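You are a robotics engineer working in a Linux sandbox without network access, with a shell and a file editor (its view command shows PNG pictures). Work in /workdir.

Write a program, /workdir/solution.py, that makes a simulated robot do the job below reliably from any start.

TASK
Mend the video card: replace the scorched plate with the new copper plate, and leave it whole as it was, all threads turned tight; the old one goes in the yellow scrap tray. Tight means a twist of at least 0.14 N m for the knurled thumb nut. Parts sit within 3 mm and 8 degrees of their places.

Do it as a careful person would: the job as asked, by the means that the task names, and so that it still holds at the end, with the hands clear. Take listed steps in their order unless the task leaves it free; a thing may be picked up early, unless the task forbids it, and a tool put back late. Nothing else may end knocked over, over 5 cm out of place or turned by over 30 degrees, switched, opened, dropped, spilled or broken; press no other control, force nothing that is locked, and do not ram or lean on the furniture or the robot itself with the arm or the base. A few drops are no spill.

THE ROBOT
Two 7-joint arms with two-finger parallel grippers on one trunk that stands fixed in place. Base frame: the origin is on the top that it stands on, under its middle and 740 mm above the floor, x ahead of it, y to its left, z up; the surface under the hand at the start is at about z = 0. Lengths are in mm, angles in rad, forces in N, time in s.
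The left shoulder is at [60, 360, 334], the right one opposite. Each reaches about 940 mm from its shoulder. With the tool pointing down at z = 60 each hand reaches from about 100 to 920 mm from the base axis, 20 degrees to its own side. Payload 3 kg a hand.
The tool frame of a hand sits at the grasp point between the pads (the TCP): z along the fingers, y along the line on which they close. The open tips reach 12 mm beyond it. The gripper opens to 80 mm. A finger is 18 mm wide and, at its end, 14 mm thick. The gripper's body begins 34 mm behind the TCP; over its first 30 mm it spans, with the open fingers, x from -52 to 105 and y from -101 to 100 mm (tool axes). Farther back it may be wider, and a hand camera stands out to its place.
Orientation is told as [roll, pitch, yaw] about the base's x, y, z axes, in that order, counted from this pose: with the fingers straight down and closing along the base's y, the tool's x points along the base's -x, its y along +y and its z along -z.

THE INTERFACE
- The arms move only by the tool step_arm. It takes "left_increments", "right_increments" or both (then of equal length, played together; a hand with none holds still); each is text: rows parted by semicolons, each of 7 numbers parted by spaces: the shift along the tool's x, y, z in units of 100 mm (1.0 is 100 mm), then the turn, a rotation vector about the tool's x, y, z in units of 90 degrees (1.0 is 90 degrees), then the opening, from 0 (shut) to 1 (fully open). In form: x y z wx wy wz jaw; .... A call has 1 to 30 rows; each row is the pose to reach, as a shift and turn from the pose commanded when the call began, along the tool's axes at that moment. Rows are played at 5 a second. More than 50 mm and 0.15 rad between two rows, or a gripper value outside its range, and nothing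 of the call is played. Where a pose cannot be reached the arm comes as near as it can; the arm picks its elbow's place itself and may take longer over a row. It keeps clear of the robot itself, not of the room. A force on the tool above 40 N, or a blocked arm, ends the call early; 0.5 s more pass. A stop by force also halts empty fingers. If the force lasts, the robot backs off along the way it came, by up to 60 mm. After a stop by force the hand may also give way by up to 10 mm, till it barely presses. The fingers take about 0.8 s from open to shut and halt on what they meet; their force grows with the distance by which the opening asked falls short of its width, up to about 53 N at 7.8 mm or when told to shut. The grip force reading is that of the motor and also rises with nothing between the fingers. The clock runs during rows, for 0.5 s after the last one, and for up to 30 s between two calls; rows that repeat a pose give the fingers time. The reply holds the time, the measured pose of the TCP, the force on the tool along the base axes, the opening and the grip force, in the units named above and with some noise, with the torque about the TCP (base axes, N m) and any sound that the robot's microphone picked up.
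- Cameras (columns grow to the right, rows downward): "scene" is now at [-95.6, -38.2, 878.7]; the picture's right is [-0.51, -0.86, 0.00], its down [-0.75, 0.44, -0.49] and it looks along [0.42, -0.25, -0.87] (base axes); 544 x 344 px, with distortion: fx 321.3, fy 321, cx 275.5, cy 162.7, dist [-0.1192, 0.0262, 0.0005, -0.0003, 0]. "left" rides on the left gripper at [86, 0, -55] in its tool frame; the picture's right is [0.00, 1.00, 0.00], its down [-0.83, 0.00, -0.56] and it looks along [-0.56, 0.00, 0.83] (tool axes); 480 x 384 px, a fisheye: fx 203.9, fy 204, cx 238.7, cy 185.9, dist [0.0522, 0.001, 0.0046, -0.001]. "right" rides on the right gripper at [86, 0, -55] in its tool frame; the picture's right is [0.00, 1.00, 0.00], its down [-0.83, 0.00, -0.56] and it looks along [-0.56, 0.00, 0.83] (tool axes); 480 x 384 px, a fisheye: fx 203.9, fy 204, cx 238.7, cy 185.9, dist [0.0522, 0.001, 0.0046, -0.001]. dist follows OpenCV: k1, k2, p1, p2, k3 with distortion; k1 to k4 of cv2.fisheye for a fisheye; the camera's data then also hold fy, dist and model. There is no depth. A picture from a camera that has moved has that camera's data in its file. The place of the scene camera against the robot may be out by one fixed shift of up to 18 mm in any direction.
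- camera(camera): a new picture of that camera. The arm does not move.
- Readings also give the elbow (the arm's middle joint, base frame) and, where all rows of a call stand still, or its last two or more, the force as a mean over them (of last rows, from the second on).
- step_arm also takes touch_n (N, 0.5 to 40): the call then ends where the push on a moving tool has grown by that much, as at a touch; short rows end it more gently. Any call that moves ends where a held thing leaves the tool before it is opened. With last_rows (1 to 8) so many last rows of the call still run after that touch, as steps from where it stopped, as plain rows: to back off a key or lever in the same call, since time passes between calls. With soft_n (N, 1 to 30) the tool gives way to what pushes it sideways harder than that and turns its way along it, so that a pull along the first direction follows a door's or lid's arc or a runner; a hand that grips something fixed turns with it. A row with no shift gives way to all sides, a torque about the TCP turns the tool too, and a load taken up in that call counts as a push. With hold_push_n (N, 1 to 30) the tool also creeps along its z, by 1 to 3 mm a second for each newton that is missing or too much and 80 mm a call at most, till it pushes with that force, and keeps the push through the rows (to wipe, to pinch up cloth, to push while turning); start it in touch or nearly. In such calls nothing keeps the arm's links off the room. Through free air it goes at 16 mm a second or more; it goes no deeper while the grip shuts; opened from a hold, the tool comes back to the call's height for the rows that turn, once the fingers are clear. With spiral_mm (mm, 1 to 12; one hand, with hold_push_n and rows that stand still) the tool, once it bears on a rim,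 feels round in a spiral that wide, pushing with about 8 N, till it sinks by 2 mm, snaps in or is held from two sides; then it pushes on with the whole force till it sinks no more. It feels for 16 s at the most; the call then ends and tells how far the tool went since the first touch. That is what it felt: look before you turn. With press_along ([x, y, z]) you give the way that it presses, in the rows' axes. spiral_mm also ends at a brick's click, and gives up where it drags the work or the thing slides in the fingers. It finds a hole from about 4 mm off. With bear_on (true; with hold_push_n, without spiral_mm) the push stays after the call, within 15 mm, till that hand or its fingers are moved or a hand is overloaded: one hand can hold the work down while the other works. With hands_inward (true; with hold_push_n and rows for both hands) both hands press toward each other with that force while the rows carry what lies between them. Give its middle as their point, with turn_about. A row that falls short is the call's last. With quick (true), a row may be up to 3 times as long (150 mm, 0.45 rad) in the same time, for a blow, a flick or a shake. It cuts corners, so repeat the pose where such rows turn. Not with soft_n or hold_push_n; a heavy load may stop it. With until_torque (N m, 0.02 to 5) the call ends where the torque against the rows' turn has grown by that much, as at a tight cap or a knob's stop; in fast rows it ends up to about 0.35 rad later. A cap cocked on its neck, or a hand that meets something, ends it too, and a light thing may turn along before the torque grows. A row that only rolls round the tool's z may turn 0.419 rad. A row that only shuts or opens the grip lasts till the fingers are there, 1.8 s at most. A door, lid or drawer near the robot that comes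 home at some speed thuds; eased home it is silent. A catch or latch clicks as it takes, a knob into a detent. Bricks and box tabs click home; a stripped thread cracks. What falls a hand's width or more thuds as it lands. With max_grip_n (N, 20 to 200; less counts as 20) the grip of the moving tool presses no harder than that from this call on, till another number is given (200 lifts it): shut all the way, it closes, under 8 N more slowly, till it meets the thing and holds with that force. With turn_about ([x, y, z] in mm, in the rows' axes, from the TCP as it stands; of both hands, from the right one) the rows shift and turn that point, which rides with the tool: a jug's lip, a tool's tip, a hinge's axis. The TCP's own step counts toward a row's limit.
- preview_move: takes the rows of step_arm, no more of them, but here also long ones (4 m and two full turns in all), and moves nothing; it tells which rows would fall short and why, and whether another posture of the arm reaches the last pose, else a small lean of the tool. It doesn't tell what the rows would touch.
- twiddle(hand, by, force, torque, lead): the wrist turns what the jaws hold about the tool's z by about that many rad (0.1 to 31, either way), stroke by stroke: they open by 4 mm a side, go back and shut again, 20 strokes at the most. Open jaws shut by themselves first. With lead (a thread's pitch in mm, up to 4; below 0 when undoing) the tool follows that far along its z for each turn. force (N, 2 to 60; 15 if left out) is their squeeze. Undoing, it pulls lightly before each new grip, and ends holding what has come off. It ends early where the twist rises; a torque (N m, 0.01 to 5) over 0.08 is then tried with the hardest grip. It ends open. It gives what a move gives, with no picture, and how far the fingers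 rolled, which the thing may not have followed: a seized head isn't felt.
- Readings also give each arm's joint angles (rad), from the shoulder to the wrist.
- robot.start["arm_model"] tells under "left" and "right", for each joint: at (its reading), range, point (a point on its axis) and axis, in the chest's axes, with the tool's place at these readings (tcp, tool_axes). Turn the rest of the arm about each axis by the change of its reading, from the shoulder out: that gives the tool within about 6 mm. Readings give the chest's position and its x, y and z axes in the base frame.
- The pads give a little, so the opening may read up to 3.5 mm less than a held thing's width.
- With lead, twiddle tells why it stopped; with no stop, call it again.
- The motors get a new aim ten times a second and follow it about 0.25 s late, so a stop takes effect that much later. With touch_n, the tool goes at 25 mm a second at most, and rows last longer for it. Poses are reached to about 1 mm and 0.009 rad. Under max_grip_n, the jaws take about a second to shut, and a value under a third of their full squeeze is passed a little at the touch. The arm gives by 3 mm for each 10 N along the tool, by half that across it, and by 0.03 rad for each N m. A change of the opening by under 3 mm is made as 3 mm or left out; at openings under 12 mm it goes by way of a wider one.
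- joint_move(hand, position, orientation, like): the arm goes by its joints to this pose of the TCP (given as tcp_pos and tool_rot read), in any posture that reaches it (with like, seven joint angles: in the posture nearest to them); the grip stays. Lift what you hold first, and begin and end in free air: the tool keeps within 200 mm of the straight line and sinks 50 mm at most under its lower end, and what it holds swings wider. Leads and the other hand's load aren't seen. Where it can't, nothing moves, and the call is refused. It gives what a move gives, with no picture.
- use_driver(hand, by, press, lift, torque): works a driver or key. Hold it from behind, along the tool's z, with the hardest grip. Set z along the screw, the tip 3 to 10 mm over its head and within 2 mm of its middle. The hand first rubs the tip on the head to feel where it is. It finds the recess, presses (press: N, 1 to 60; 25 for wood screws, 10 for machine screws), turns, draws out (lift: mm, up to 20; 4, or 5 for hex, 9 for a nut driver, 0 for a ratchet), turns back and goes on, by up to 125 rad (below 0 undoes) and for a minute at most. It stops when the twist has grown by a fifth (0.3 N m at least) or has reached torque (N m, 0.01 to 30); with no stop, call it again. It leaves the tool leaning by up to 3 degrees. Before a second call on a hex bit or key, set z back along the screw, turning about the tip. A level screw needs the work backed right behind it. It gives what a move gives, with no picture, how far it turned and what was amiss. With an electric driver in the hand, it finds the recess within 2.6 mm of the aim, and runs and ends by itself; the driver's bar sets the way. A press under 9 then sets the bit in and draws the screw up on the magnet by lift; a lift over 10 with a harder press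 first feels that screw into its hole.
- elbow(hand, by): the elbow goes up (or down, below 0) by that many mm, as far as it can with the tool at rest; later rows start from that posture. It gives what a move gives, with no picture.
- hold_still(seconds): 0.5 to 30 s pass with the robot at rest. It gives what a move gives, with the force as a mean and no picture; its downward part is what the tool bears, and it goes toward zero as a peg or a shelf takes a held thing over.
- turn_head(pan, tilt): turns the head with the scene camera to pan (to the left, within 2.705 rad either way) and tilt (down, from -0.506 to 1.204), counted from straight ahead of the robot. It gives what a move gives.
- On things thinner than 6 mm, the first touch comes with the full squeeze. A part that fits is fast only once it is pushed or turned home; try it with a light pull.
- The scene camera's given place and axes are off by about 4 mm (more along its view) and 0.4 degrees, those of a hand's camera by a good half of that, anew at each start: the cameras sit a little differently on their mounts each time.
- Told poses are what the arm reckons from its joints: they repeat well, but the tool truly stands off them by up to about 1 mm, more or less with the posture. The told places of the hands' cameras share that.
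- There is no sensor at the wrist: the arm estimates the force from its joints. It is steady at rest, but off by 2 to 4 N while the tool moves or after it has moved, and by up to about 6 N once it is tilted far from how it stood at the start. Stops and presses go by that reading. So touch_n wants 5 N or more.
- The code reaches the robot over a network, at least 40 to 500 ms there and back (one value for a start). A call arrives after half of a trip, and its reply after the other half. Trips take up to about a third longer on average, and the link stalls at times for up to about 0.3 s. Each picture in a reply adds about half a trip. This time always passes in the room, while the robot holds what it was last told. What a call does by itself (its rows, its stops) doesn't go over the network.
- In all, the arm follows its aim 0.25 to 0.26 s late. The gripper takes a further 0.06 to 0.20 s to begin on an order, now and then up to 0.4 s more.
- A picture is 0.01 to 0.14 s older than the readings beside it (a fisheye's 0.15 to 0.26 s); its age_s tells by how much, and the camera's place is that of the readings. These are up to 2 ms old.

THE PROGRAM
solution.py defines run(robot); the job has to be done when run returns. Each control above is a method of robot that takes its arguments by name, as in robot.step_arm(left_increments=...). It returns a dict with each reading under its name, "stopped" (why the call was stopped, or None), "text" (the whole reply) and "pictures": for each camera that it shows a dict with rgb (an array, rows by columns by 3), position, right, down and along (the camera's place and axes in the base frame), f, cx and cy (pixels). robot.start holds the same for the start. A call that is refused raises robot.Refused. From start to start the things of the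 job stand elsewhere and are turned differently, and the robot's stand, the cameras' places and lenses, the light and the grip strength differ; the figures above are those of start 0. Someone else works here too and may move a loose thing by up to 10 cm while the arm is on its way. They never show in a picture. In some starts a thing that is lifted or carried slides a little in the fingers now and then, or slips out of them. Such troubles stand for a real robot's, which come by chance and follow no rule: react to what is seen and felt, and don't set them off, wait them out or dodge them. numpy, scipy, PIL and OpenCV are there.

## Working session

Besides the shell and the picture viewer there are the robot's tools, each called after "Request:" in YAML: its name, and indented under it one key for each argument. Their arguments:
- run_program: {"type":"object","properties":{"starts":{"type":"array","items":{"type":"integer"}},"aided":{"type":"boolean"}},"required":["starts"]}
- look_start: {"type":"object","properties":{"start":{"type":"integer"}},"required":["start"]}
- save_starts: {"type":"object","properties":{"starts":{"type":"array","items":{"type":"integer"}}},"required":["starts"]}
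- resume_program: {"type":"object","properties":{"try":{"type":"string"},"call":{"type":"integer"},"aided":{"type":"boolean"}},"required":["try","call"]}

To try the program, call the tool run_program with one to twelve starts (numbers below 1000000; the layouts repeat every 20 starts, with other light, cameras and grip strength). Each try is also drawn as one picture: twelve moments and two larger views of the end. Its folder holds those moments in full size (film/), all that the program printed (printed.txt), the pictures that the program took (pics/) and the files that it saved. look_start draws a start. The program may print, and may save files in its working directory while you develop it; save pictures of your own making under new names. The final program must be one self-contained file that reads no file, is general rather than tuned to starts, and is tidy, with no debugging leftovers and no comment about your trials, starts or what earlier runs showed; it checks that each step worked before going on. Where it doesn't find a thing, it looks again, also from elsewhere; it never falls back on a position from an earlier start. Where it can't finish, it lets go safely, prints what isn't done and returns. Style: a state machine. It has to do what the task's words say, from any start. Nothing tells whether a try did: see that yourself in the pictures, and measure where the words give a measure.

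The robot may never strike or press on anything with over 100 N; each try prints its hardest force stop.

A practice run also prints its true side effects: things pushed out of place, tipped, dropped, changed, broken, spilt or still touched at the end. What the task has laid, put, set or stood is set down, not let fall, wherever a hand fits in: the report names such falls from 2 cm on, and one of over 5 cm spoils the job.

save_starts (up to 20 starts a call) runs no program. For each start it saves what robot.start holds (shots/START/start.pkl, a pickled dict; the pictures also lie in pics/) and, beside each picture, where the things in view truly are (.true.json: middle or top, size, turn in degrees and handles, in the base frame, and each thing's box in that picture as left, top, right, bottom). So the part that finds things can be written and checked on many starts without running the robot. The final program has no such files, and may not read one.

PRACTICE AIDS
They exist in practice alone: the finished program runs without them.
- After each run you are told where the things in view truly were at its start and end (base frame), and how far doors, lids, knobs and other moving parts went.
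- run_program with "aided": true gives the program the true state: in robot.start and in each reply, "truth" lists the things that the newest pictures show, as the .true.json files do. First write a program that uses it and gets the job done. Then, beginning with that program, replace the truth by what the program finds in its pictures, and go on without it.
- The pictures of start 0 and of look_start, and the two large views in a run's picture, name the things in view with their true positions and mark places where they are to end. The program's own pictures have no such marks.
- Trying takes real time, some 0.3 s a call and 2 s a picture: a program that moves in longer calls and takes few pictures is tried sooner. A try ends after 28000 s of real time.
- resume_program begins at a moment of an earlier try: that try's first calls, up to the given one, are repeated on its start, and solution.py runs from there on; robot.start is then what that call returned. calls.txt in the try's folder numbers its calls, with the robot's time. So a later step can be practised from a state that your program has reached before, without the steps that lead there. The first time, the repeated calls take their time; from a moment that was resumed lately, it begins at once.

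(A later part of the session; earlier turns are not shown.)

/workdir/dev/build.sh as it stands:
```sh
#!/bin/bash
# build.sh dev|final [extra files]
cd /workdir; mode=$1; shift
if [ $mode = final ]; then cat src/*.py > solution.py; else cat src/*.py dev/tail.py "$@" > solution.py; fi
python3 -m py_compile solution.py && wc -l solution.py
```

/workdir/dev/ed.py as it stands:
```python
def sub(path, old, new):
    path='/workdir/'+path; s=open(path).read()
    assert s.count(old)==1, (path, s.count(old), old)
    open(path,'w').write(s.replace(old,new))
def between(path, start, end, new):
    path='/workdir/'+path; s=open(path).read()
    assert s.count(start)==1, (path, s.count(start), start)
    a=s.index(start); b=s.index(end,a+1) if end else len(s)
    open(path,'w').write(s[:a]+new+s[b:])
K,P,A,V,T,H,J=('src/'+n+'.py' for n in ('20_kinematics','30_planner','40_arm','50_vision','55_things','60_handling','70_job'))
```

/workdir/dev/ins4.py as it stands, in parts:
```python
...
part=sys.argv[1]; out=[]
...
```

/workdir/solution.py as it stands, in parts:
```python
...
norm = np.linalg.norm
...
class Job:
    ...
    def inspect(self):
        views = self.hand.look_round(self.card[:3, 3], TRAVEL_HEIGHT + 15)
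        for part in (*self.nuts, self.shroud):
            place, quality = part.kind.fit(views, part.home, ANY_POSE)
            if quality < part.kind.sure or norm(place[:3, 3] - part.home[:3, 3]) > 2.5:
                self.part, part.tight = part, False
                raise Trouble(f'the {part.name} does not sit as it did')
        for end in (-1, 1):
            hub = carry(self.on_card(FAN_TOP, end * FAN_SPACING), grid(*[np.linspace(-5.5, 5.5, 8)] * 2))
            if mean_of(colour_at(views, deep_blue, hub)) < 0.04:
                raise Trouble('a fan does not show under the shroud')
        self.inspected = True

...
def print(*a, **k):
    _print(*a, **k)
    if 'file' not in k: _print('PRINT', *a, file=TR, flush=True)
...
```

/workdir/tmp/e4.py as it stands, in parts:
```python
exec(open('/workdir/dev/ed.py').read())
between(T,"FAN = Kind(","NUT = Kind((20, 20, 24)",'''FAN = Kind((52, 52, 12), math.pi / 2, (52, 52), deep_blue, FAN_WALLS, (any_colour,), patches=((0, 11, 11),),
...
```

Request:
run_program:
  starts: [148,131,158,159,156,155,161,162,165,166,173,174]
  aided: true

```text
start 148: the program ran to its end; ended at 896 s after 450 calls; force stops 0; side effects: none; picture: runs/048_start148/film.png
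truly, at the start (base frame, mm): copper plate middle [191.0, -140.0, 16.0], turned -86.0 degrees; wide heat sink middle [195.0, 70.0, 30.0], turned -90.0 degrees; card fan middle [195.0, 103.0, 42.0], turned -90.0 degrees; card fan middle [195.0, 37.0, 42.0], turned -90.0 degrees; fan shroud middle [195.0, 70.0, 37.0], turned -90.0 degrees; knurled thumb nut middle [195.0, 156.0, 64.0], turned -90.0 degrees; knurled thumb nut middle [195.0, -16.0, 64.0], turned -90.0 degrees; yellow scrap tray top [316.0, -218.0, 4.0], turned 90.0 degrees; video card leaflet middle [538.0, 162.0, 133.0], turned -86.0 degrees; yellow scrap tray middle [316.0, -218.0, 12.0], turned -90.0 degrees; screen care kit leaflet middle [901.0, 60.0, 133.0], turned 90.0 degrees
truly, at the end (base frame, mm): wide heat sink middle [194.0, 70.0, 30.0], turned -90.0 degrees; card fan middle [195.0, 103.0, 42.0], turned -90.0 degrees; card fan middle [194.0, 38.0, 42.0], turned -90.0 degrees; fan shroud middle [194.0, 70.0, 37.0], turned -91.0 degrees; knurled thumb nut middle [195.0, 156.0, 64.0], turned -97.0 degrees; knurled thumb nut middle [195.0, -16.0, 64.0], turned 176.0 degrees; scorched plate middle [316.0, -217.0, 7.0], turned -90.0 degrees; yellow scrap tray top [316.0, -218.0, 4.0], turned 90.0 degrees; shortcut keypad middle [195.0, 770.0, 15.0], turned -90.0 degrees
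Trouble at "put the heat sink and the shroud back": the shroud slipped out of the fingers.
The second nut is tight with 0.34 N m.
The first nut is tight with 0.41 N m.
The card is mended.
end t896 calls 450

start 131: the program ran to its end; ended at 1595 s after 744 calls; force stops 0; side effects: none; picture: runs/048_start131/film.png
truly, at the start (base frame, mm): copper plate middle [142.0, -541.0, 16.0], turned -72.0 degrees; wide heat sink middle [245.0, -380.0, 30.0], turned -90.0 degrees; card fan middle [245.0, -347.0, 42.0], turned -90.0 degrees; card fan middle [245.0, -413.0, 42.0], turned -90.0 degrees; fan shroud middle [245.0, -380.0, 37.0], turned -90.0 degrees; knurled thumb nut middle [245.0, -294.0, 64.0], turned -90.0 degrees; knurled thumb nut middle [245.0, -466.0, 64.0], turned -90.0 degrees; yellow scrap tray top [366.0, -668.0, 4.0], turned 90.0 degrees; video card leaflet middle [530.0, -334.0, 133.0], turned -79.0 degrees; plate holder middle [154.0, -578.0, 7.0], turned -72.0 degrees; white keycap middle [339.0, 92.0, 6.0], turned -83.0 degrees; red keycap middle [285.0, 89.0, 6.0], turned -94.0 degrees; yellow keycap middle [341.0, 141.0, 6.0], turned -84.0 degrees
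truly, at the end (base frame, mm): wide heat sink middle [245.0, -380.0, 30.0], turned -90.0 degrees; card fan middle [245.0, -347.0, 42.0], turned -90.0 degrees; card fan middle [244.0, -412.0, 42.0], turned -90.0 degrees; fan shroud middle [244.0, -380.0, 37.0], turned -90.0 degrees; knurled thumb nut middle [245.0, -294.0, 64.0], turned -148.0 degrees; knurled thumb nut middle [245.0, -466.0, 64.0], turned -52.0 degrees; scorched plate middle [369.0, -666.0, 7.0], turned -45.0 degrees; yellow scrap tray top [366.0, -668.0, 4.0], turned 90.0 degrees
Trouble at "put the thumb nuts back": the second nut slipped out of the fingers.
Trouble at "put the thumb nuts back": the second nut slid in the fingers.
Trouble at "put the thumb nuts back": the second nut slipped out of the fingers.
The second nut is tight with 0.39 N m.
Trouble at "put the thumb nuts back": the first nut slipped out of the fingers.
The first nut is tight with 0.50 N m.
The card is mended.
end t1595 calls 744

start 158: the program ran to its end; ended at 1367 s after 594 calls; force stops 0; side effects: none; picture: runs/048_start158/film.png
truly, at the start (base frame, mm): copper plate middle [179.0, -531.0, 16.0], turned -99.0 degrees; wide heat sink middle [245.0, -330.0, 30.0], turned -90.0 degrees; card fan middle [245.0, -297.0, 42.0], turned -90.0 degrees; card fan middle [245.0, -363.0, 42.0], turned -90.0 degrees; fan shroud middle [245.0, -330.0, 37.0], turned -90.0 degrees; knurled thumb nut middle [245.0, -244.0, 64.0], turned -90.0 degrees; knurled thumb nut middle [245.0, -416.0, 64.0], turned -90.0 degrees; yellow scrap tray top [366.0, -618.0, 4.0], turned 90.0 degrees; video card leaflet middle [457.0, -316.0, 133.0], turned -77.0 degrees; yellow scrap tray middle [366.0,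 -618.0, 12.0], turned -90.0 degrees
truly, at the end (base frame, mm): wide heat sink middle [245.0, -329.0, 30.0], turned -90.0 degrees; card fan middle [245.0, -297.0, 42.0], turned -90.0 degrees; card fan middle [244.0, -363.0, 42.0], turned -90.0 degrees; fan shroud middle [245.0, -330.0, 37.0], turned -91.0 degrees; knurled thumb nut middle [245.0, -244.0, 64.0], turned -51.0 degrees; knurled thumb nut middle [245.0, -416.0, 64.0], turned -161.0 degrees; scorched plate middle [368.0, -617.0, 7.0], turned -89.0 degrees; yellow scrap tray top [366.0, -618.0, 4.0], turned 90.0 degrees
The second nut is tight with 0.36 N m.
The first nut is tight with 0.44 N m.
The card is mended.
end t1367 calls 594

start 159: the program ran to its end; ended at 1042 s after 483 calls; force stops 0; side effects: none; picture: runs/048_start159/film.png
truly, at the start (base frame, mm): copper plate middle [113.0, -136.0, 16.0], turned -91.0 degrees; wide heat sink middle [195.0, -30.0, 30.0], turned -90.0 degrees; card fan middle [195.0, 3.0, 42.0], turned -90.0 degrees; card fan middle [195.0, -63.0, 42.0], turned -90.0 degrees; fan shroud middle [195.0, -30.0, 37.0], turned -90.0 degrees; knurled thumb nut middle [195.0, 56.0, 64.0], turned -90.0 degrees; knurled thumb nut middle [195.0, -116.0, 64.0], turned -90.0 degrees; yellow scrap tray top [316.0, -318.0, 4.0], turned 90.0 degrees; video card leaflet middle [551.0, -3.0, 133.0], turned -96.0 degrees; yellow scrap tray middle [316.0, -318.0, 12.0], turned -90.0 degrees; screen care kit leaflet middle [901.0, -40.0, 133.0], turned 90.0 degrees
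truly, at the end (base frame, mm): wide heat sink middle [194.0, -29.0, 30.0], turned -90.0 degrees; card fan middle [195.0, 4.0, 42.0], turned -90.0 degrees; card fan middle [195.0, -62.0, 42.0], turned -90.0 degrees; fan shroud middle [194.0, -30.0, 37.0], turned -90.0 degrees; knurled thumb nut middle [195.0, 56.0, 64.0], turned -53.0 degrees; knurled thumb nut middle [195.0, -116.0, 64.0], turned 115.0 degrees; scorched plate middle [314.0, -318.0, 7.0], turned -90.0 degrees; yellow scrap tray top [316.0, -318.0, 4.0], turned 90.0 degrees; shortcut keypad middle [195.0, 670.0, 15.0], turned -90.0 degrees
Trouble at "put the heat sink and the shroud back": the shroud slipped out of the fingers.
Trouble at "put the thumb nuts back": the second nut slid in the fingers.
The second nut is tight with 0.43 N m.
The first nut is tight with 0.36 N m.
The card is mended.
end t1042 calls 483

start 156: the program ran to its end; ended at 1717 s after 753 calls; force stops 0; side effects: none; picture: runs/048_start156/film.png
truly, at the start (base frame, mm): copper plate middle [278.0, 55.0, 16.0], turned 20.0 degrees; wide heat sink middle [95.0, -124.0, 30.0], turned 45.0 degrees; card fan middle [72.0, -147.0, 42.0], turned 45.0 degrees; card fan middle [119.0, -100.0, 42.0], turned 45.0 degrees; fan shroud middle [95.0, -124.0, 37.0], turned 45.0 degrees; knurled thumb nut middle [35.0, -185.0, 64.0], turned 45.0 degrees; knurled thumb nut middle [156.0, -63.0, 64.0], turned 45.0 degrees; yellow scrap tray top [214.0, 166.0, 4.0], turned -135.0 degrees; plate holder middle [314.0, 68.0, 7.0], turned 20.0 degrees
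truly, at the end (base frame, mm): wide heat sink middle [95.0, -124.0, 30.0], turned 45.0 degrees; card fan middle [72.0, -148.0, 42.0], turned 45.0 degrees; card fan middle [118.0, -101.0, 42.0], turned 45.0 degrees; fan shroud middle [96.0, -125.0, 37.0], turned 45.0 degrees; knurled thumb nut middle [35.0, -185.0, 64.0], turned -66.0 degrees; knurled thumb nut middle [156.0, -63.0, 64.0], turned -100.0 degrees; scorched plate middle [215.0, 165.0, 7.0], turned 45.0 degrees; yellow scrap tray top [214.0, 166.0, 4.0], turned -135.0 degrees
Trouble at "undo the thumb nuts": the arm found no way.
Trouble at "put the heat sink and the shroud back": the shroud slipped out of the fingers.
The second nut is tight with 0.26 N m.
The first nut is tight with 0.44 N m.
The card is mended.
end t1717 calls 753

start 155: the program ran to its end; ended at 2169 s after 1011 calls; force stops 1, the hardest at 40 N; side effects: none; picture: runs/048_start155/film.png
truly, at the start (base frame, mm): copper plate middle [219.0, -79.0, 16.0], turned 60.0 degrees; wide heat sink middle [25.0, -124.0, 30.0], turned 45.0 degrees; card fan middle [1.0, -147.0, 42.0], turned 45.0 degrees; card fan middle [48.0, -100.0, 42.0], turned 45.0 degrees; fan shroud middle [25.0, -124.0, 37.0], turned 45.0 degrees; knurled thumb nut middle [-36.0, -185.0, 64.0], turned 45.0 degrees; knurled thumb nut middle [86.0, -63.0, 64.0], turned 45.0 degrees; yellow scrap tray top [143.0, 165.0, 4.0], turned -135.0 degrees; plate holder middle [239.0, -45.0, 7.0], turned 60.0 degrees
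truly, at the end (base frame, mm): copper plate middle [25.0, -124.0, 17.0], turned 45.0 degrees; wide heat sink middle [25.0, -124.0, 30.0], turned 45.0 degrees; card fan middle [2.0, -147.0, 42.0], turned 45.0 degrees; card fan middle [49.0, -101.0, 42.0], turned 45.0 degrees; fan shroud middle [25.0, -124.0, 37.0], turned 45.0 degrees; knurled thumb nut middle [-36.0, -185.0, 64.0], turned 130.0 degrees; knurled thumb nut middle [86.0, -63.0, 64.0], turned -90.0 degrees; scorched plate middle [141.0, 163.0, 7.0], turned 135.0 degrees; yellow scrap tray top [143.0, 166.0, 4.0], turned -135.0 degrees
Trouble at "put the thumb nuts back": the second nut slid in the fingers.
The second nut is tight with 0.20 N m.
The first nut is tight with 0.26 N m.
The card is mended.
end t2169 calls 1011

start 161: the program ran to its end; ended at 1384 s after 641 calls; force stops 0; side effects: none; picture: runs/048_start161/film.png
truly, at the start (base frame, mm): copper plate middle [211.0, -490.0, 16.0], turned -105.0 degrees; wide heat sink middle [245.0, -280.0, 30.0], turned -90.0 degrees; card fan middle [245.0, -247.0, 42.0], turned -90.0 degrees; card fan middle [245.0, -313.0, 42.0], turned -90.0 degrees; fan shroud middle [245.0, -280.0, 37.0], turned -90.0 degrees; knurled thumb nut middle [245.0, -194.0, 64.0], turned -90.0 degrees; knurled thumb nut middle [245.0, -366.0, 64.0], turned -90.0 degrees; yellow scrap tray top [366.0, -568.0, 4.0], turned 90.0 degrees; video card leaflet middle [540.0, -227.0, 133.0], turned -98.0 degrees; yellow scrap tray middle [366.0, -568.0, 12.0], turned -90.0 degrees; plate holder middle [201.0, -527.0, 7.0], turned -105.0 degrees
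truly, at the end (base frame, mm): copper plate middle [245.0, -280.0, 17.0], turned -90.0 degrees; wide heat sink middle [244.0, -280.0, 30.0], turned -90.0 degrees; card fan middle [244.0, -247.0, 42.0], turned -90.0 degrees; card fan middle [244.0, -313.0, 42.0], turned -90.0 degrees; fan shroud middle [245.0, -280.0, 37.0], turned -90.0 degrees; knurled thumb nut middle [245.0, -194.0, 64.0], turned -87.0 degrees; knurled thumb nut middle [245.0, -366.0, 64.0], turned 96.0 degrees; scorched plate middle [368.0, -568.0, 7.0], turned -90.0 degrees; yellow scrap tray top [366.0, -568.0, 4.0], turned 90.0 degrees
The second nut is tight with 0.28 N m.
The first nut is tight with 0.27 N m.
Trouble at "check the card": the first nut does not sit as it did.
The first nut is tight with 0.29 N m.
Trouble at "check the card": the first nut does not sit as it did.
The first nut is tight with 0.48 N m.
The card is mended.
end t1384 calls 641

start 162: the program ran to its end; ended at 1208 s after 534 calls; force stops 0; side effects: none; picture: runs/048_start162/film.png
truly, at the start (base frame, mm): copper plate middle [218.0, -487.0, 16.0], turned -87.0 degrees; wide heat sink middle [245.0, -280.0, 30.0], turned -90.0 degrees; card fan middle [245.0, -247.0, 42.0], turned -90.0 degrees; card fan middle [245.0, -313.0, 42.0], turned -90.0 degrees; fan shroud middle [245.0, -280.0, 37.0], turned -90.0 degrees; knurled thumb nut middle [245.0, -194.0, 64.0], turned -90.0 degrees; knurled thumb nut middle [245.0, -366.0, 64.0], turned -90.0 degrees; yellow scrap tray top [366.0, -568.0, 4.0], turned 90.0 degrees; video card leaflet middle [576.0, -216.0, 133.0], turned -107.0 degrees; yellow scrap tray middle [366.0, -568.0, 12.0], turned -90.0 degrees; white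 keycap middle [339.0, 192.0, 6.0], turned -83.0 degrees; red keycap middle [285.0, 189.0, 6.0], turned -94.0 degrees; plate holder middle [219.0, -526.0, 7.0], turned -87.0 degrees; yellow keycap middle [341.0, 241.0, 6.0], turned -84.0 degrees; green keycap middle [235.0, 190.0, 6.0], turned -4.0 degrees; orange keycap middle [287.0, 242.0, 6.0], turned -4.0 degrees
truly, at the end (base frame, mm): wide heat sink middle [244.0, -280.0, 30.0], turned -90.0 degrees; card fan middle [245.0, -247.0, 42.0], turned -90.0 degrees; card fan middle [244.0, -313.0, 42.0], turned -90.0 degrees; fan shroud middle [245.0, -280.0, 37.0], turned -90.0 degrees; knurled thumb nut middle [245.0, -194.0, 64.0], turned -100.0 degrees; knurled thumb nut middle [245.0, -366.0, 64.0], turned 90.0 degrees; scorched plate middle [362.0, -568.0, 7.0], turned -90.0 degrees; yellow scrap tray top [366.0, -568.0, 4.0], turned 90.0 degrees
Trouble at "put the heat sink and the shroud back": the shroud is not where it was.
The second nut is tight with 0.42 N m.
The first nut is tight with 0.55 N m.
The card is mended.
end t1208 calls 534

start 165: the program ran to its end; ended at 1020 s after 438 calls; force stops 1, the hardest at 40 N; side effects: none; picture: runs/048_start165/film.png
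truly, at the start (base frame, mm): copper plate middle [92.0, -108.0, 16.0], turned -87.0 degrees; wide heat sink middle [195.0, 70.0, 30.0], turned -90.0 degrees; card fan middle [195.0, 103.0, 42.0], turned -90.0 degrees; card fan middle [195.0, 37.0, 42.0], turned -90.0 degrees; fan shroud middle [195.0, 70.0, 37.0], turned -90.0 degrees; knurled thumb nut middle [195.0, 156.0, 64.0], turned -90.0 degrees; knurled thumb nut middle [195.0, -16.0, 64.0], turned -90.0 degrees; yellow scrap tray top [316.0, -218.0, 4.0], turned 90.0 degrees; video card leaflet middle [548.0, 99.0, 133.0], turned -81.0 degrees; yellow scrap tray middle [316.0, -218.0, 12.0], turned -90.0 degrees
truly, at the end (base frame, mm): wide heat sink middle [195.0, 70.0, 30.0], turned -90.0 degrees; card fan middle [195.0, 103.0, 42.0], turned -90.0 degrees; card fan middle [195.0, 37.0, 42.0], turned -90.0 degrees; fan shroud middle [194.0, 70.0, 37.0], turned -90.0 degrees; knurled thumb nut middle [195.0, 156.0, 64.0], turned -38.0 degrees; knurled thumb nut middle [195.0, -16.0, 64.0], turned 176.0 degrees; scorched plate middle [316.0, -216.0, 7.0], turned -90.0 degrees; yellow scrap tray top [316.0, -218.0, 4.0], turned 90.0 degrees; shortcut keypad middle [195.0, 770.0, 15.0], turned -90.0 degrees
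The second nut is tight with 0.21 N m.
The first nut is tight with 0.28 N m.
The card is mended.
end t1020 calls 438

start 166: the program ran to its end; ended at 1003 s after 466 calls; force stops 0; side effects: none; picture: runs/048_start166/film.png
truly, at the start (base frame, mm): copper plate middle [77.0, 213.0, 16.0], turned -127.0 degrees; wide heat sink middle [258.0, 194.0, 30.0], turned -135.0 degrees; card fan middle [281.0, 218.0, 42.0], turned -135.0 degrees; card fan middle [235.0, 171.0, 42.0], turned -135.0 degrees; fan shroud middle [258.0, 194.0, 37.0], turned -135.0 degrees; knurled thumb nut middle [319.0, 255.0, 64.0], turned -135.0 degrees; knurled thumb nut middle [197.0, 134.0, 64.0], turned -135.0 degrees; yellow scrap tray top [140.0, -95.0, 4.0], turned 45.0 degrees; video card leaflet middle [465.0, 48.0, 133.0], turned -136.0 degrees; green keycap middle [584.0, 533.0, 6.0], turned -49.0 degrees; screen care kit leaflet middle [750.0, -312.0, 133.0], turned 45.0 degrees; red keycap middle [618.0, 498.0, 6.0], turned -139.0 degrees
truly, at the end (base frame, mm): wide heat sink middle [258.0, 195.0, 30.0], turned -135.0 degrees; card fan middle [281.0, 218.0, 42.0], turned -135.0 degrees; card fan middle [235.0, 172.0, 42.0], turned -135.0 degrees; fan shroud middle [258.0, 195.0, 37.0], turned -135.0 degrees; knurled thumb nut middle [319.0, 255.0, 64.0], turned -112.0 degrees; knurled thumb nut middle [197.0, 134.0, 64.0], turned 62.0 degrees; scorched plate middle [138.0, -91.0, 7.0], turned 135.0 degrees; yellow scrap tray top [140.0, -95.0, 4.0], turned 45.0 degrees
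Trouble at "put the heat sink and the shroud back": the shroud is not where it was.
The second nut is tight with 0.23 N m.
The first nut is tight with 0.37 N m.
The card is mended.
end t1002 calls 466

start 173: the program ran to its end; ended at 1391 s after 609 calls; force stops 0; side effects: none; picture: runs/048_start173/film.png
truly, at the start (base frame, mm): copper plate middle [145.0, -585.0, 16.0], turned -118.0 degrees; wide heat sink middle [245.0, -380.0, 30.0], turned -90.0 degrees; card fan middle [245.0, -347.0, 42.0], turned -90.0 degrees; card fan middle [245.0, -413.0, 42.0], turned -90.0 degrees; fan shroud middle [245.0, -380.0, 37.0], turned -90.0 degrees; knurled thumb nut middle [245.0, -294.0, 64.0], turned -90.0 degrees; knurled thumb nut middle [245.0, -466.0, 64.0], turned -90.0 degrees; yellow scrap tray top [366.0, -668.0, 4.0], turned 90.0 degrees; plate holder middle [127.0, -620.0, 7.0], turned -118.0 degrees; video card leaflet middle [442.0, -350.0, 133.0], turned -76.0 degrees; yellow scrap tray middle [366.0, -668.0, 12.0], turned -90.0 degrees; white keycap middle [339.0, 92.0, 6.0], turned -83.0 degrees; red keycap middle [285.0, 89.0, 6.0], turned -94.0 degrees
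truly, at the end (base frame, mm): wide heat sink middle [245.0, -381.0, 30.0], turned -90.0 degrees; card fan middle [245.0, -348.0, 42.0], turned -90.0 degrees; card fan middle [244.0, -413.0, 42.0], turned -90.0 degrees; fan shroud middle [244.0, -380.0, 37.0], turned -90.0 degrees; knurled thumb nut middle [245.0, -294.0, 64.0], turned -133.0 degrees; knurled thumb nut middle [245.0, -466.0, 64.0], turned 146.0 degrees; scorched plate middle [369.0, -669.0, 7.0], turned -45.0 degrees; yellow scrap tray top [366.0, -668.0, 4.0], turned 90.0 degrees
The second nut is tight with 0.35 N m.
The first nut is tight with 0.24 N m.
The card is mended.
end t1391 calls 609

start 174: the program ran to its end; ended at 1480 s after 628 calls; force stops 0; side effects: none; picture: runs/048_start174/film.png
truly, at the start (base frame, mm): copper plate middle [145.0, -593.0, 16.0], turned -66.0 degrees; wide heat sink middle [245.0, -380.0, 30.0], turned -90.0 degrees; card fan middle [245.0, -347.0, 42.0], turned -90.0 degrees; card fan middle [245.0, -413.0, 42.0], turned -90.0 degrees; fan shroud middle [245.0, -380.0, 37.0], turned -90.0 degrees; knurled thumb nut middle [245.0, -294.0, 64.0], turned -90.0 degrees; knurled thumb nut middle [245.0, -466.0, 64.0], turned -90.0 degrees; yellow scrap tray top [366.0, -668.0, 4.0], turned 90.0 degrees; video card leaflet middle [528.0, -292.0, 133.0], turned -73.0 degrees; yellow scrap tray middle [366.0, -668.0, 12.0], turned -90.0 degrees; white keycap middle [339.0, 92.0, 6.0], turned -83.0 degrees
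truly, at the end (base frame, mm): wide heat sink middle [244.0, -380.0, 30.0], turned -90.0 degrees; card fan middle [244.0, -347.0, 42.0], turned -90.0 degrees; card fan middle [244.0, -413.0, 42.0], turned -90.0 degrees; fan shroud middle [244.0, -380.0, 37.0], turned -90.0 degrees; knurled thumb nut middle [245.0, -294.0, 64.0], turned 129.0 degrees; knurled thumb nut middle [245.0, -466.0, 64.0], turned 126.0 degrees; scorched plate middle [365.0, -666.0, 7.0], turned -90.0 degrees; yellow scrap tray top [366.0, -668.0, 4.0], turned 90.0 degrees
Trouble at "put the heat sink and the shroud back": the shroud does not go into its place.
The second nut is tight with 0.27 N m.
The first nut is tight with 0.41 N m.
The card is mended.
end t1479 calls 628
```

```bash
cd /workdir; diff -r src tmp/src_048 && echo same; grep -A32 "== INSPECT" runs/048_start161/trace.txt | grep "fit \|picture\|PRINT\|==" | cut -c1-200; for s in 155 165; do echo "--- $s"; grep -n "stopped" runs/048_start$s/trace.txt | grep -v "as much as was asked" | cut -c1-420; done
```

```text
same
== INSPECT None right t1129
   #497 picture 48 
   #501 picture 49 
  fit NUT 2 [ 243.15 -368.73   75.6    -2.6     0.25  -90.24] q0.85 moved [ 2.46 -1.27 -0.4  -1.81 -1.5  -0.  ]
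PRINT Trouble at "check the card": the first nut does not sit as it did.
== RECOVER first nut right t1142
   #506 picture 50 
   #510 picture 51 
   #515 picture 52 
   #519 picture 53 
== INSPECT None right t1233
   #554 picture 55 
   #558 picture 56 
  fit NUT 2 [ 243.27 -368.72   75.39   -2.58   -0.24  -90.24] q0.85 moved [ 2.45 -1.15 -0.61 -1.48 -1.8  -0.  ]
PRINT Trouble at "check the card": the first nut does not sit as it did.
== RECOVER first nut right t1245
   #563 picture 57 
   #567 picture 58 
   #571 picture 59 
   #575 picture 60 
  fit NUT 4 [ 243.49 -365.94   76.     -0.      0.    -90.25] q0.76 moved [-0.33 -0.94 -0.   -0.    0.    0.  ]
== INSPECT None right t1359
   #629 picture 62 
   #633 picture 63 
  fit NUT 2 [ 243.88 -368.39   76.17   -2.03   -0.6   -90.24] q0.87 moved [ 2.12 -0.54  0.17 -0.9  -1.68 -0.  ]
  fit NUT 2 [ 245.53 -193.78   76.33   -0.08   -0.62  -90.25] q1.00 moved [-0.5   0.34  0.33  0.35 -0.44 -0.  ]
  fit SHROUD 2 [ 244.54 -281.22   51.98   -0.71    0.13  -90.01] q0.92 moved [ 0.95 -0.27 -0.02 -0.53 -0.37  0.24]
PRINT The card is mended.
--- 155
608:   #536 t1113 r rows3 {'hold_push_n': 5.0, 'spiral_mm': 3.0} [23.2, -124.5, 53.0] [0.006, -0.011, -2.355] F [1.4, 0.1, -1.0] Mz -0.07 w 57.2 [-0.83 -0.31  2.29  2.79 -2.13 -0.28 -0.3 ]  the right tool went since the first touch: [-1.5, 0.9, 0.0] | stopped in row 3 (right hand): it sank and bears again, or is held from two sides; the commanded pose is now the measured one
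818:   #720 t1535 r rows4 {'max_grip_n': 32} [-35.3, -185.5, 70.9] [0.002, 0.0, -0.78] F [1.7, -0.7, 1.1] Mz -0.06 w 18.4 [-2.12 -0.25 -1.76  2.96  2.05 -0.28  1.11]  stops so far: 1, the hardest at 40 N | stopped in row 1 (right hand): the force on the tool passed its limit at 40 N (the readings are from after the stop); the commanded pose is now the measured one
953:   #848 t1769 r rows3 {'hold_push_n': 5.0, 'spiral_mm': 3.0} [85.8, -63.1, 72.3] [-0.002, 0.004, 2.354] F [3.2, -0.3, 0.4] Mz 0.1 w 18.4 [-0.9  -0.43  2.19  2.58 -2.27 -0.45  1.3 ]  the right tool went since the first touch: [0.4, 0.5, -8.3] | stops so far: 1, the hardest at 40 N | stopped in row 3 (right hand): it sank and bears again, or is held from two sides; the commanded pose is now the measured one
--- 165
360:   #290 t654 l rows8 {'touch_n': 5.0} [195.1, 156.1, 75.6] [0.0, -0.122, 2.62] F [-0.3, -1.8, 3.1] Mz -0.06 w 18.4 [-0.18 -0.55  1.54  3.01  1.25  0.68 -3.53]  stops so far: 1, the hardest at 40 N | stopped in row 8 (left hand): the force on the tool passed its limit at 40 N (the readings are from after the stop); the commanded pose is now the measured one
```

```bash
cd /workdir; for f in runs/04[268]_*/trace.txt; do echo -n "$(basename $(dirname $f)) "; grep -A45 "== INSPECT" $f | grep "fit NUT [24] " | sed 's/.*NUT \([0-9]\).*\(q[0-9.]*\) moved \[\(.*\)\]/\1 \2 \3/' | awk '{printf "%s %s (%s %s %s) | ", $1,$2,$3,$4,$5}'; echo; done
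```

```text
042_start106 
042_start107 4 q0.96 (0.39 0.12 0.17) | 4 q0.97 (-0.53 -0.02 -0.22) | 
042_start113 2 q1.00 (-0.53 0.77 1.25) | 2 q1.00 (-1.09 0.05 -0.39) | 
042_start118 2 q0.90 (0.57 -0.04 0.83) | 2 q0.98 (0.25 -0.51 -0.64) | 
042_start119 4 q0.90 (0.27 -0.01 0.85) | 4 q0.99 (-0.28 -0. 0.34) | 
042_start122 2 q0.88 (0.22 -0.79 0.88) | 2 q1.00 (0.24 -0.67 -0.68) | 
042_start124 4 q0.94 (-0.08 -0.02 0.67) | 4 q0.99 (-0.01 -0.03 0.13) | 
042_start125 4 q1.00 (0.39 0.03 0.37) | 4 q1.00 (-0.48 -0.04 -0.01) | 
042_start130 2 q1.00 (0.18 -0.13 1.08) | 2 q0.97 (-0.39 -0.24 0.06) | 
042_start131 2 q1.00 (0.26 0.33 1.03) | 2 q1.00 (-0.67 -0.38 -0.44) | 
042_start135 2 q1.00 (-0.29 -0.2 1.31) | 2 q1.00 (-0.2 0.05 -0.19) | 
042_start136 
046_start106 4 q0.99 (0.23 -0.2 0.57) | 4 q1.00 (-0.16 -0.05 -0.14) | 
046_start119 4 q0.87 (0.29 -0.25 0.52) | 4 q0.99 (-0.78 -0.08 0.18) | 
046_start131 2 q1.00 (0.19 -0.09 1.16) | 2 q1.00 (0.15 0.2 0.55) | 
046_start135 2 q1.00 (0.06 -0.15 0.39) | 2 q1.00 (-0.51 0.23 -0.72) | 
046_start136 4 q0.98 (-0.85 1.75 0.43) | 4 q1.00 (-0.69 0.65 0.07) | 
046_start140 2 q0.90 (0.6 0.1 0.29) | 2 q0.81 (0.12 0.75 0.93) | 
046_start141 2 q0.88 (0.46 0.1 0.75) | 2 q0.94 (0. 0.63 0.91) | 
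046_start143 2 q0.96 (-0.08 -0.38 0.99) | 2 q0.88 (-0.24 -0.28 -0.4) | 
046_start148 
046_start149 4 q1.00 (0.51 -0.08 0.46) | 4 q1.00 (0.02 0.07 0.02) | 
046_start152 4 q0.96 (0.45 0.16 0.41) | 4 q1.00 (-0.58 0.05 0.06) | 
046_start154 4 q0.94 (-0. -0.35 0.6) | 4 q1.00 (-0.38 -0.15 0.25) | 
048_start131 2 q1.00 (0.17 0.17 0.78) | 2 q1.00 (-0.39 -0.02 -0.09) | 
048_start148 4 q0.90 (0.35 0.09 0.52) | 4 q0.98 (-0.36 -0.02 0.18) | 
048_start155 2 q1.00 (-0.23 -0.26 1.49) | 2 q1.00 (0. -0. 0.34) | 
048_start156 4 q0.97 (-0.15 -0.79 0.26) | 4 q0.99 (-0.52 -1. -0.51) | 
048_start158 2 q0.90 (0.41 -0.22 0.55) | 2 q1.00 (-0.08 -0.11 0.28) | 
048_start159 4 q0.92 (0.51 -0.14 0.48) | 4 q0.98 (-0.36 0.14 -0.14) | 
048_start161 2 q0.85 (2.46 -1.27 -0.4) | 4 q0.73 (-0.79 -1.73 -0.) | 4 q0.73 (-0.79 -1.73 -0.) | 4 q0.14 (0.75 -2.2 -0.) | 4 q0.10 (1.65 -3.25 0.) | 4 q0.10 (0.88 5.87 0.) | 4 q0.11 (-10.36 1.09 0.) | 4 q0.74 (-0.59 -0.17 -0.) | 4 q0.71 (-12.72 1.79 -0.) | 4 q0.16 (-1.08 -2.12 -0.) | 4 q0.73 (11.27 1.79 -0.) | 4 q0.09 (-1.46 -0.11 0.) | 4 q0.10 (0.55 -0.48 -0.) | 4 q0.09 (3.4 0.66 -0.) | 2 q0.85 (2.45 -1.15 -0.61) | 4 q0.76 (-0.33 -0.94 -0.) | 4 q0.76 (-0.33 -0.94 -0.) | 4 q0.13 (2.27 0.63 0.) | 4 q0.06 (0.97 -1.13 0.) | 4 q0.09 (-1.99 -1.52 0.) | 4 q0.17 (-2.28 -2.78 -0.) | 4 q0.77 (0.06 -0.65 -0.) | 4 q0.73 (-11.93 1.36 -0.) | 4 q0.29 (0.47 3.5 -0.) | 4 q0.11 (1.39 -2.9 0.) | 4 q0.10 (0.06 0.07 -0.) | 4 q0.12 (-1.03 6.89 -0.) | 4 q0.10 (2.83 3.57 -0.) | 4 q0.92 (-0.19 -1.6 -1.) | 2 q0.87 (2.12 -0.54 0.17) | 2 q1.00 (-0.5 0.34 0.33) | 
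048_start162 2 q0.89 (-0.03 0.15 0.94) | 2 q0.94 (-0.46 0.17 0.2) | 
048_start165 4 q0.95 (-0.3 -0.04 0.68) | 4 q0.95 (-0.26 0.13 -0.01) | 
048_start166 4 q1.00 (1.55 0.13 0.1) | 4 q1.00 (0.66 0.04 -0.28) | 
048_start173 2 q1.00 (0.51 -0.15 1.03) | 2 q1.00 (0.33 0.16 0.53) | 
048_start174 4 q0.99 (0.46 -0.19 0.6) | 4 q0.99 (-0.05 -0.04 0.28) | 
```

```bash
cd /workdir; grep "calibrated" runs/048_start1{61,62,66}/trace.txt | cut -c1-200; sed -n 352,364p runs/048_start165/trace.txt | cut -c1-230; python3 - <<'E'
exec(open('/workdir/dev/ed.py').read())
sub(J,"""            if quality < part.kind.sure or norm(place[:3, 3] - part.home[:3, 3]) > 2.5:
""","""            if quality < part.kind.sure or (np.abs(place - part.home)[:3, 3] > (4.5, 4.5, 2.5)).any():
""")
E
awk 'length>120' src/*.py; dev/build.sh final; python3 - <<'E'
import ast,re,collections
s=open('/workdir/solution.py').read(); t=ast.parse(s)
names=collections.Counter(re.findall(r'[A-Za-z_][A-Za-z_0-9]*',s))
defs=[n.name for n in ast.walk(t) if isinstance(n,(ast.FunctionDef,ast.ClassDef))]
defs+=[x.id for n in t.body if isinstance(n,ast.Assign) for tg in n.targets for x in ast.walk(tg) if isinstance(x,ast.Name)]
defs+=[(a.asname or a.name) for n in t.body if isinstance(n,(ast.Import,ast.ImportFrom)) for a in n.names]
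print('used once:',[d for d in defs if names[d]<2])
print([l for l in s.split('\n') if re.search(r'truth|open\(|pickle|trial|debug|start \d|TODO',l)])
E
grep -n "#" solution.py | cut -c1-170
```

```text
runs/048_start161/trace.txt:  calibrated [ 245.47 -279.28   52.     -0.     -0.     89.79] [ 2.27 -0.39  0.78 -0.36  0.18  0.11]
runs/048_start161/trace.txt:  calibrated [ 244.93 -279.78   52.     -0.     -0.    -90.24] [ 2.23 -0.73 -1.04 -2.07  0.34 -0.03]
runs/048_start162/trace.txt:  calibrated [ 244.7  -281.81   52.     -0.      0.     89.77] [ 1.49 -1.11  2.3  -0.17 -0.   -0.02]
runs/048_start162/trace.txt:  calibrated [ 244.9  -282.     52.      0.      0.    -90.18] [ 1.22 -0.93  0.76 -1.44 -0.11  0.66]
runs/048_start166/trace.txt:  calibrated [258.44 195.09  52.     0.    -0.    44.91] [ 1.06  0.34  2.96 -0.28  0.08  0.06]
runs/048_start166/trace.txt:  calibrated [ 259.33  194.49   52.      0.      0.   -135.01] [-0.62  1.27  2.54  0.27  3.62  1.4 ]
   #284 picture 41 nut [194.0, 157.0, 89.0] y128.0 t0; nut [316.0, -94.0, 12.0] y-18.0 t0
  fit NUT 1 [194.42 156.99 101.65  -0.02  -0.   -89.71] q0.79 moved [-0.34 -0.18  0.85  0.04 -0.04 -0.  ]
  slide 0.91 [  -0.94   -0.     -6.74 -152.65  -88.13    9.32]
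   #285 t645 l rows3 {'touch_n': 7, 'max_grip_n': 20} [194.3, 156.5, 86.7] [0.0, -0.123, 2.623] F [0.2, -0.3, 1.6] Mz 0.15 w 18.6 [-0.08 -0.6   1.45  3.03  1.22  0.74 -3.49]  
   #286 t647 l rows3  [195.2, 156.5, 86.7] [0.002, -0.123, 2.623] F [0.0, 0.4, 1.5] Mz 0.07 w 18.6 [-0.09 -0.6   1.45  3.03  1.22  0.74 -3.5 ]  
   #287 t649 l rows3  [194.7, 155.7, 87.2] [0.0, -0.123, 2.623] F [2.1, -0.7, 0.7] Mz 0.08 w 18.6 [-0.08 -0.6   1.45  3.02  1.21  0.74 -3.49]  
   #288 t650 l rows3  [194.3, 155.9, 86.4] [0.0, -0.123, 2.623] F [1.8, -0.4, 2.0] Mz 0.13 w 18.6 [-0.09 -0.59  1.45  3.03  1.21  0.73 -3.49]  
   #289 t652 l rows3  [194.7, 156.0, 86.6] [0.0, -0.123, 2.623] F [1.7, -1.1, 3.2] Mz 0.07 w 18.6 [-0.09 -0.59  1.45  3.03  1.21  0.73 -3.49]  
   #290 t654 l rows8 {'touch_n': 5.0} [195.1, 156.1, 75.6] [0.0, -0.122, 2.62] F [-0.3, -1.8, 3.1] Mz -0.06 w 18.4 [-0.18 -0.55  1.54  3.01  1.25  0.68 -3.53]  stops so far: 1, the hardest at 40 N | stopped in row 8 (left hand): t
  insert True over 1.40 [ 0.18  0.33  1.4   0.   -0.   -0.21]
   #291 t656 l rows3  [195.1, 156.1, 75.6] [-0.002, -0.122, 2.623] F [0.1, -1.6, 2.9] Mz 0.06 w 38.4 [-0.18 -0.55  1.54  3.01  1.25  0.68 -3.52]  stops so far: 1, the hardest at 40 N
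   #292 t658 l rows6  [194.9, 156.0, 114.9] [-0.002, -0.122, 2.623] F [1.7, -2.4, 0.4] Mz -0.15 w 38.4 [ 0.   -0.87  1.36  3.03  1.22  1.01 -3.49]  stops so far: 1, the hardest at 40 N
   #293 picture 42 nut [195.0, 156.0, 68.0] y124.0 t0; nut [316.0, -94.0, 12.0] y-18.0 t0
2387 solution.py
used once: ['__post_init__', 'survey', 'undo_nut', 'park_nut', 'park_cooler', 'scrap_old_plate', 'fit_new_plate', 'seat_cooler', 'set_nut', 'tighten_nut', 'inspect', 'recover', 'right_shroud', 'refit_fans']
['        trial = placed(values)', '        return np.concatenate([((view.project(carry(trial, points)) - pixels) * across).sum(-1)']
17:# ----------------------------------------------------------------------------- geometry
113:# ----------------------------------------------------------------------------- the robot's shape
122:# Balls (x, y, z, radius) that cover each link in its own frame; the last frame is the tool's.
135:# Points on a finger, from the middle of its pad.
270:# ----------------------------------------------------------------------------- keeping clear
564:# ----------------------------------------------------------------------------- moving an arm
769:# ----------------------------------------------------------------------------- seeing
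1044:# ----------------------------------------------------------------------------- the things of the job
1063:# (x, y, top, length, width) of the card's base, lugs, board, edge connector, pocket and clamps.
1155:    period: float  # the turn that leaves it the same, 0 if any does
1156:    face: tuple  # the size of its top
1158:    outline: object  # a function of the eye, or rows of walls
1159:    channels: tuple  # images in which its outline may show
1160:    patches: tuple = ()  # (x, length, width) of what has its colour, if not the whole top
1161:    hollow: float = 0.0  # how far under the top that lies
1162:    pieces: tuple = None  # as a box has them
1163:    tries: int = 2  # of fitting the outline, from guesses a little apart
1164:    spins: int = 1  # of each guess, if its colour doesn't tell how it is turned
1165:    sure: float = 0.45  # the least share of the outline that must show
1166:    sure_held: float = None  # the same between the fingers, if they hide most of it
1167:    rests: tuple = LEANS  # ways in which it may lie on something uneven, from a pose that fits roughly
1168:    blur: float = 0.0  # what one view can't tell of its place
1169:    lean: float = 0.75  # how far it may lean while it is carried
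1171:    holds: tuple = ()  # (cost, depth, shift along it, pitch) of its grips
1172:    spares: tuple = ()  # (frame, width, holds) of grips that will only do to lay it aside
1173:    righted: object = None  # of a fallen thing: the pose over the table from which it settles nearer to upright
1272:# A fallen shroud is pinched by an end wall and rolled: from its back onto its side, and from there onto its feet.
1291:FAN.grips = [(cost, grip) for cost, grip in FAN.grips if abs(grip[1, 1]) > 0.9]  # no finger fits between the fans
1295:# A lying nut's pose is that of the top of its knob. A slanting grip lets the hand stand it up on its stud.
1406:# ----------------------------------------------------------------------------- looking round and handling parts
1423:            (17, 1, 0.0), (19, 1, 0.25), (19, 1, -0.25)]  # (cost, flats in a stroke, pitch)
1609:        if arm.width < self.width - 5:  # the pads have turned it into line with them
1803:# ----------------------------------------------------------------------------- the job
1930:    # ---- finding things
2143:    # ---- the states
```

```bash
cd /workdir; sed -i 's/trial = placed(values)/moved = placed(values)/; s/carry(trial, points)/carry(moved, points)/' src/50_vision.py; dev/build.sh final; grep -c "trial" solution.py; rm -rf tmp/src_final; cp -r src tmp/src_final; md5sum solution.py
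```

```text
2387 solution.py
0
0b97d691130a82eeee7d9e4e82828be9  solution.py
```

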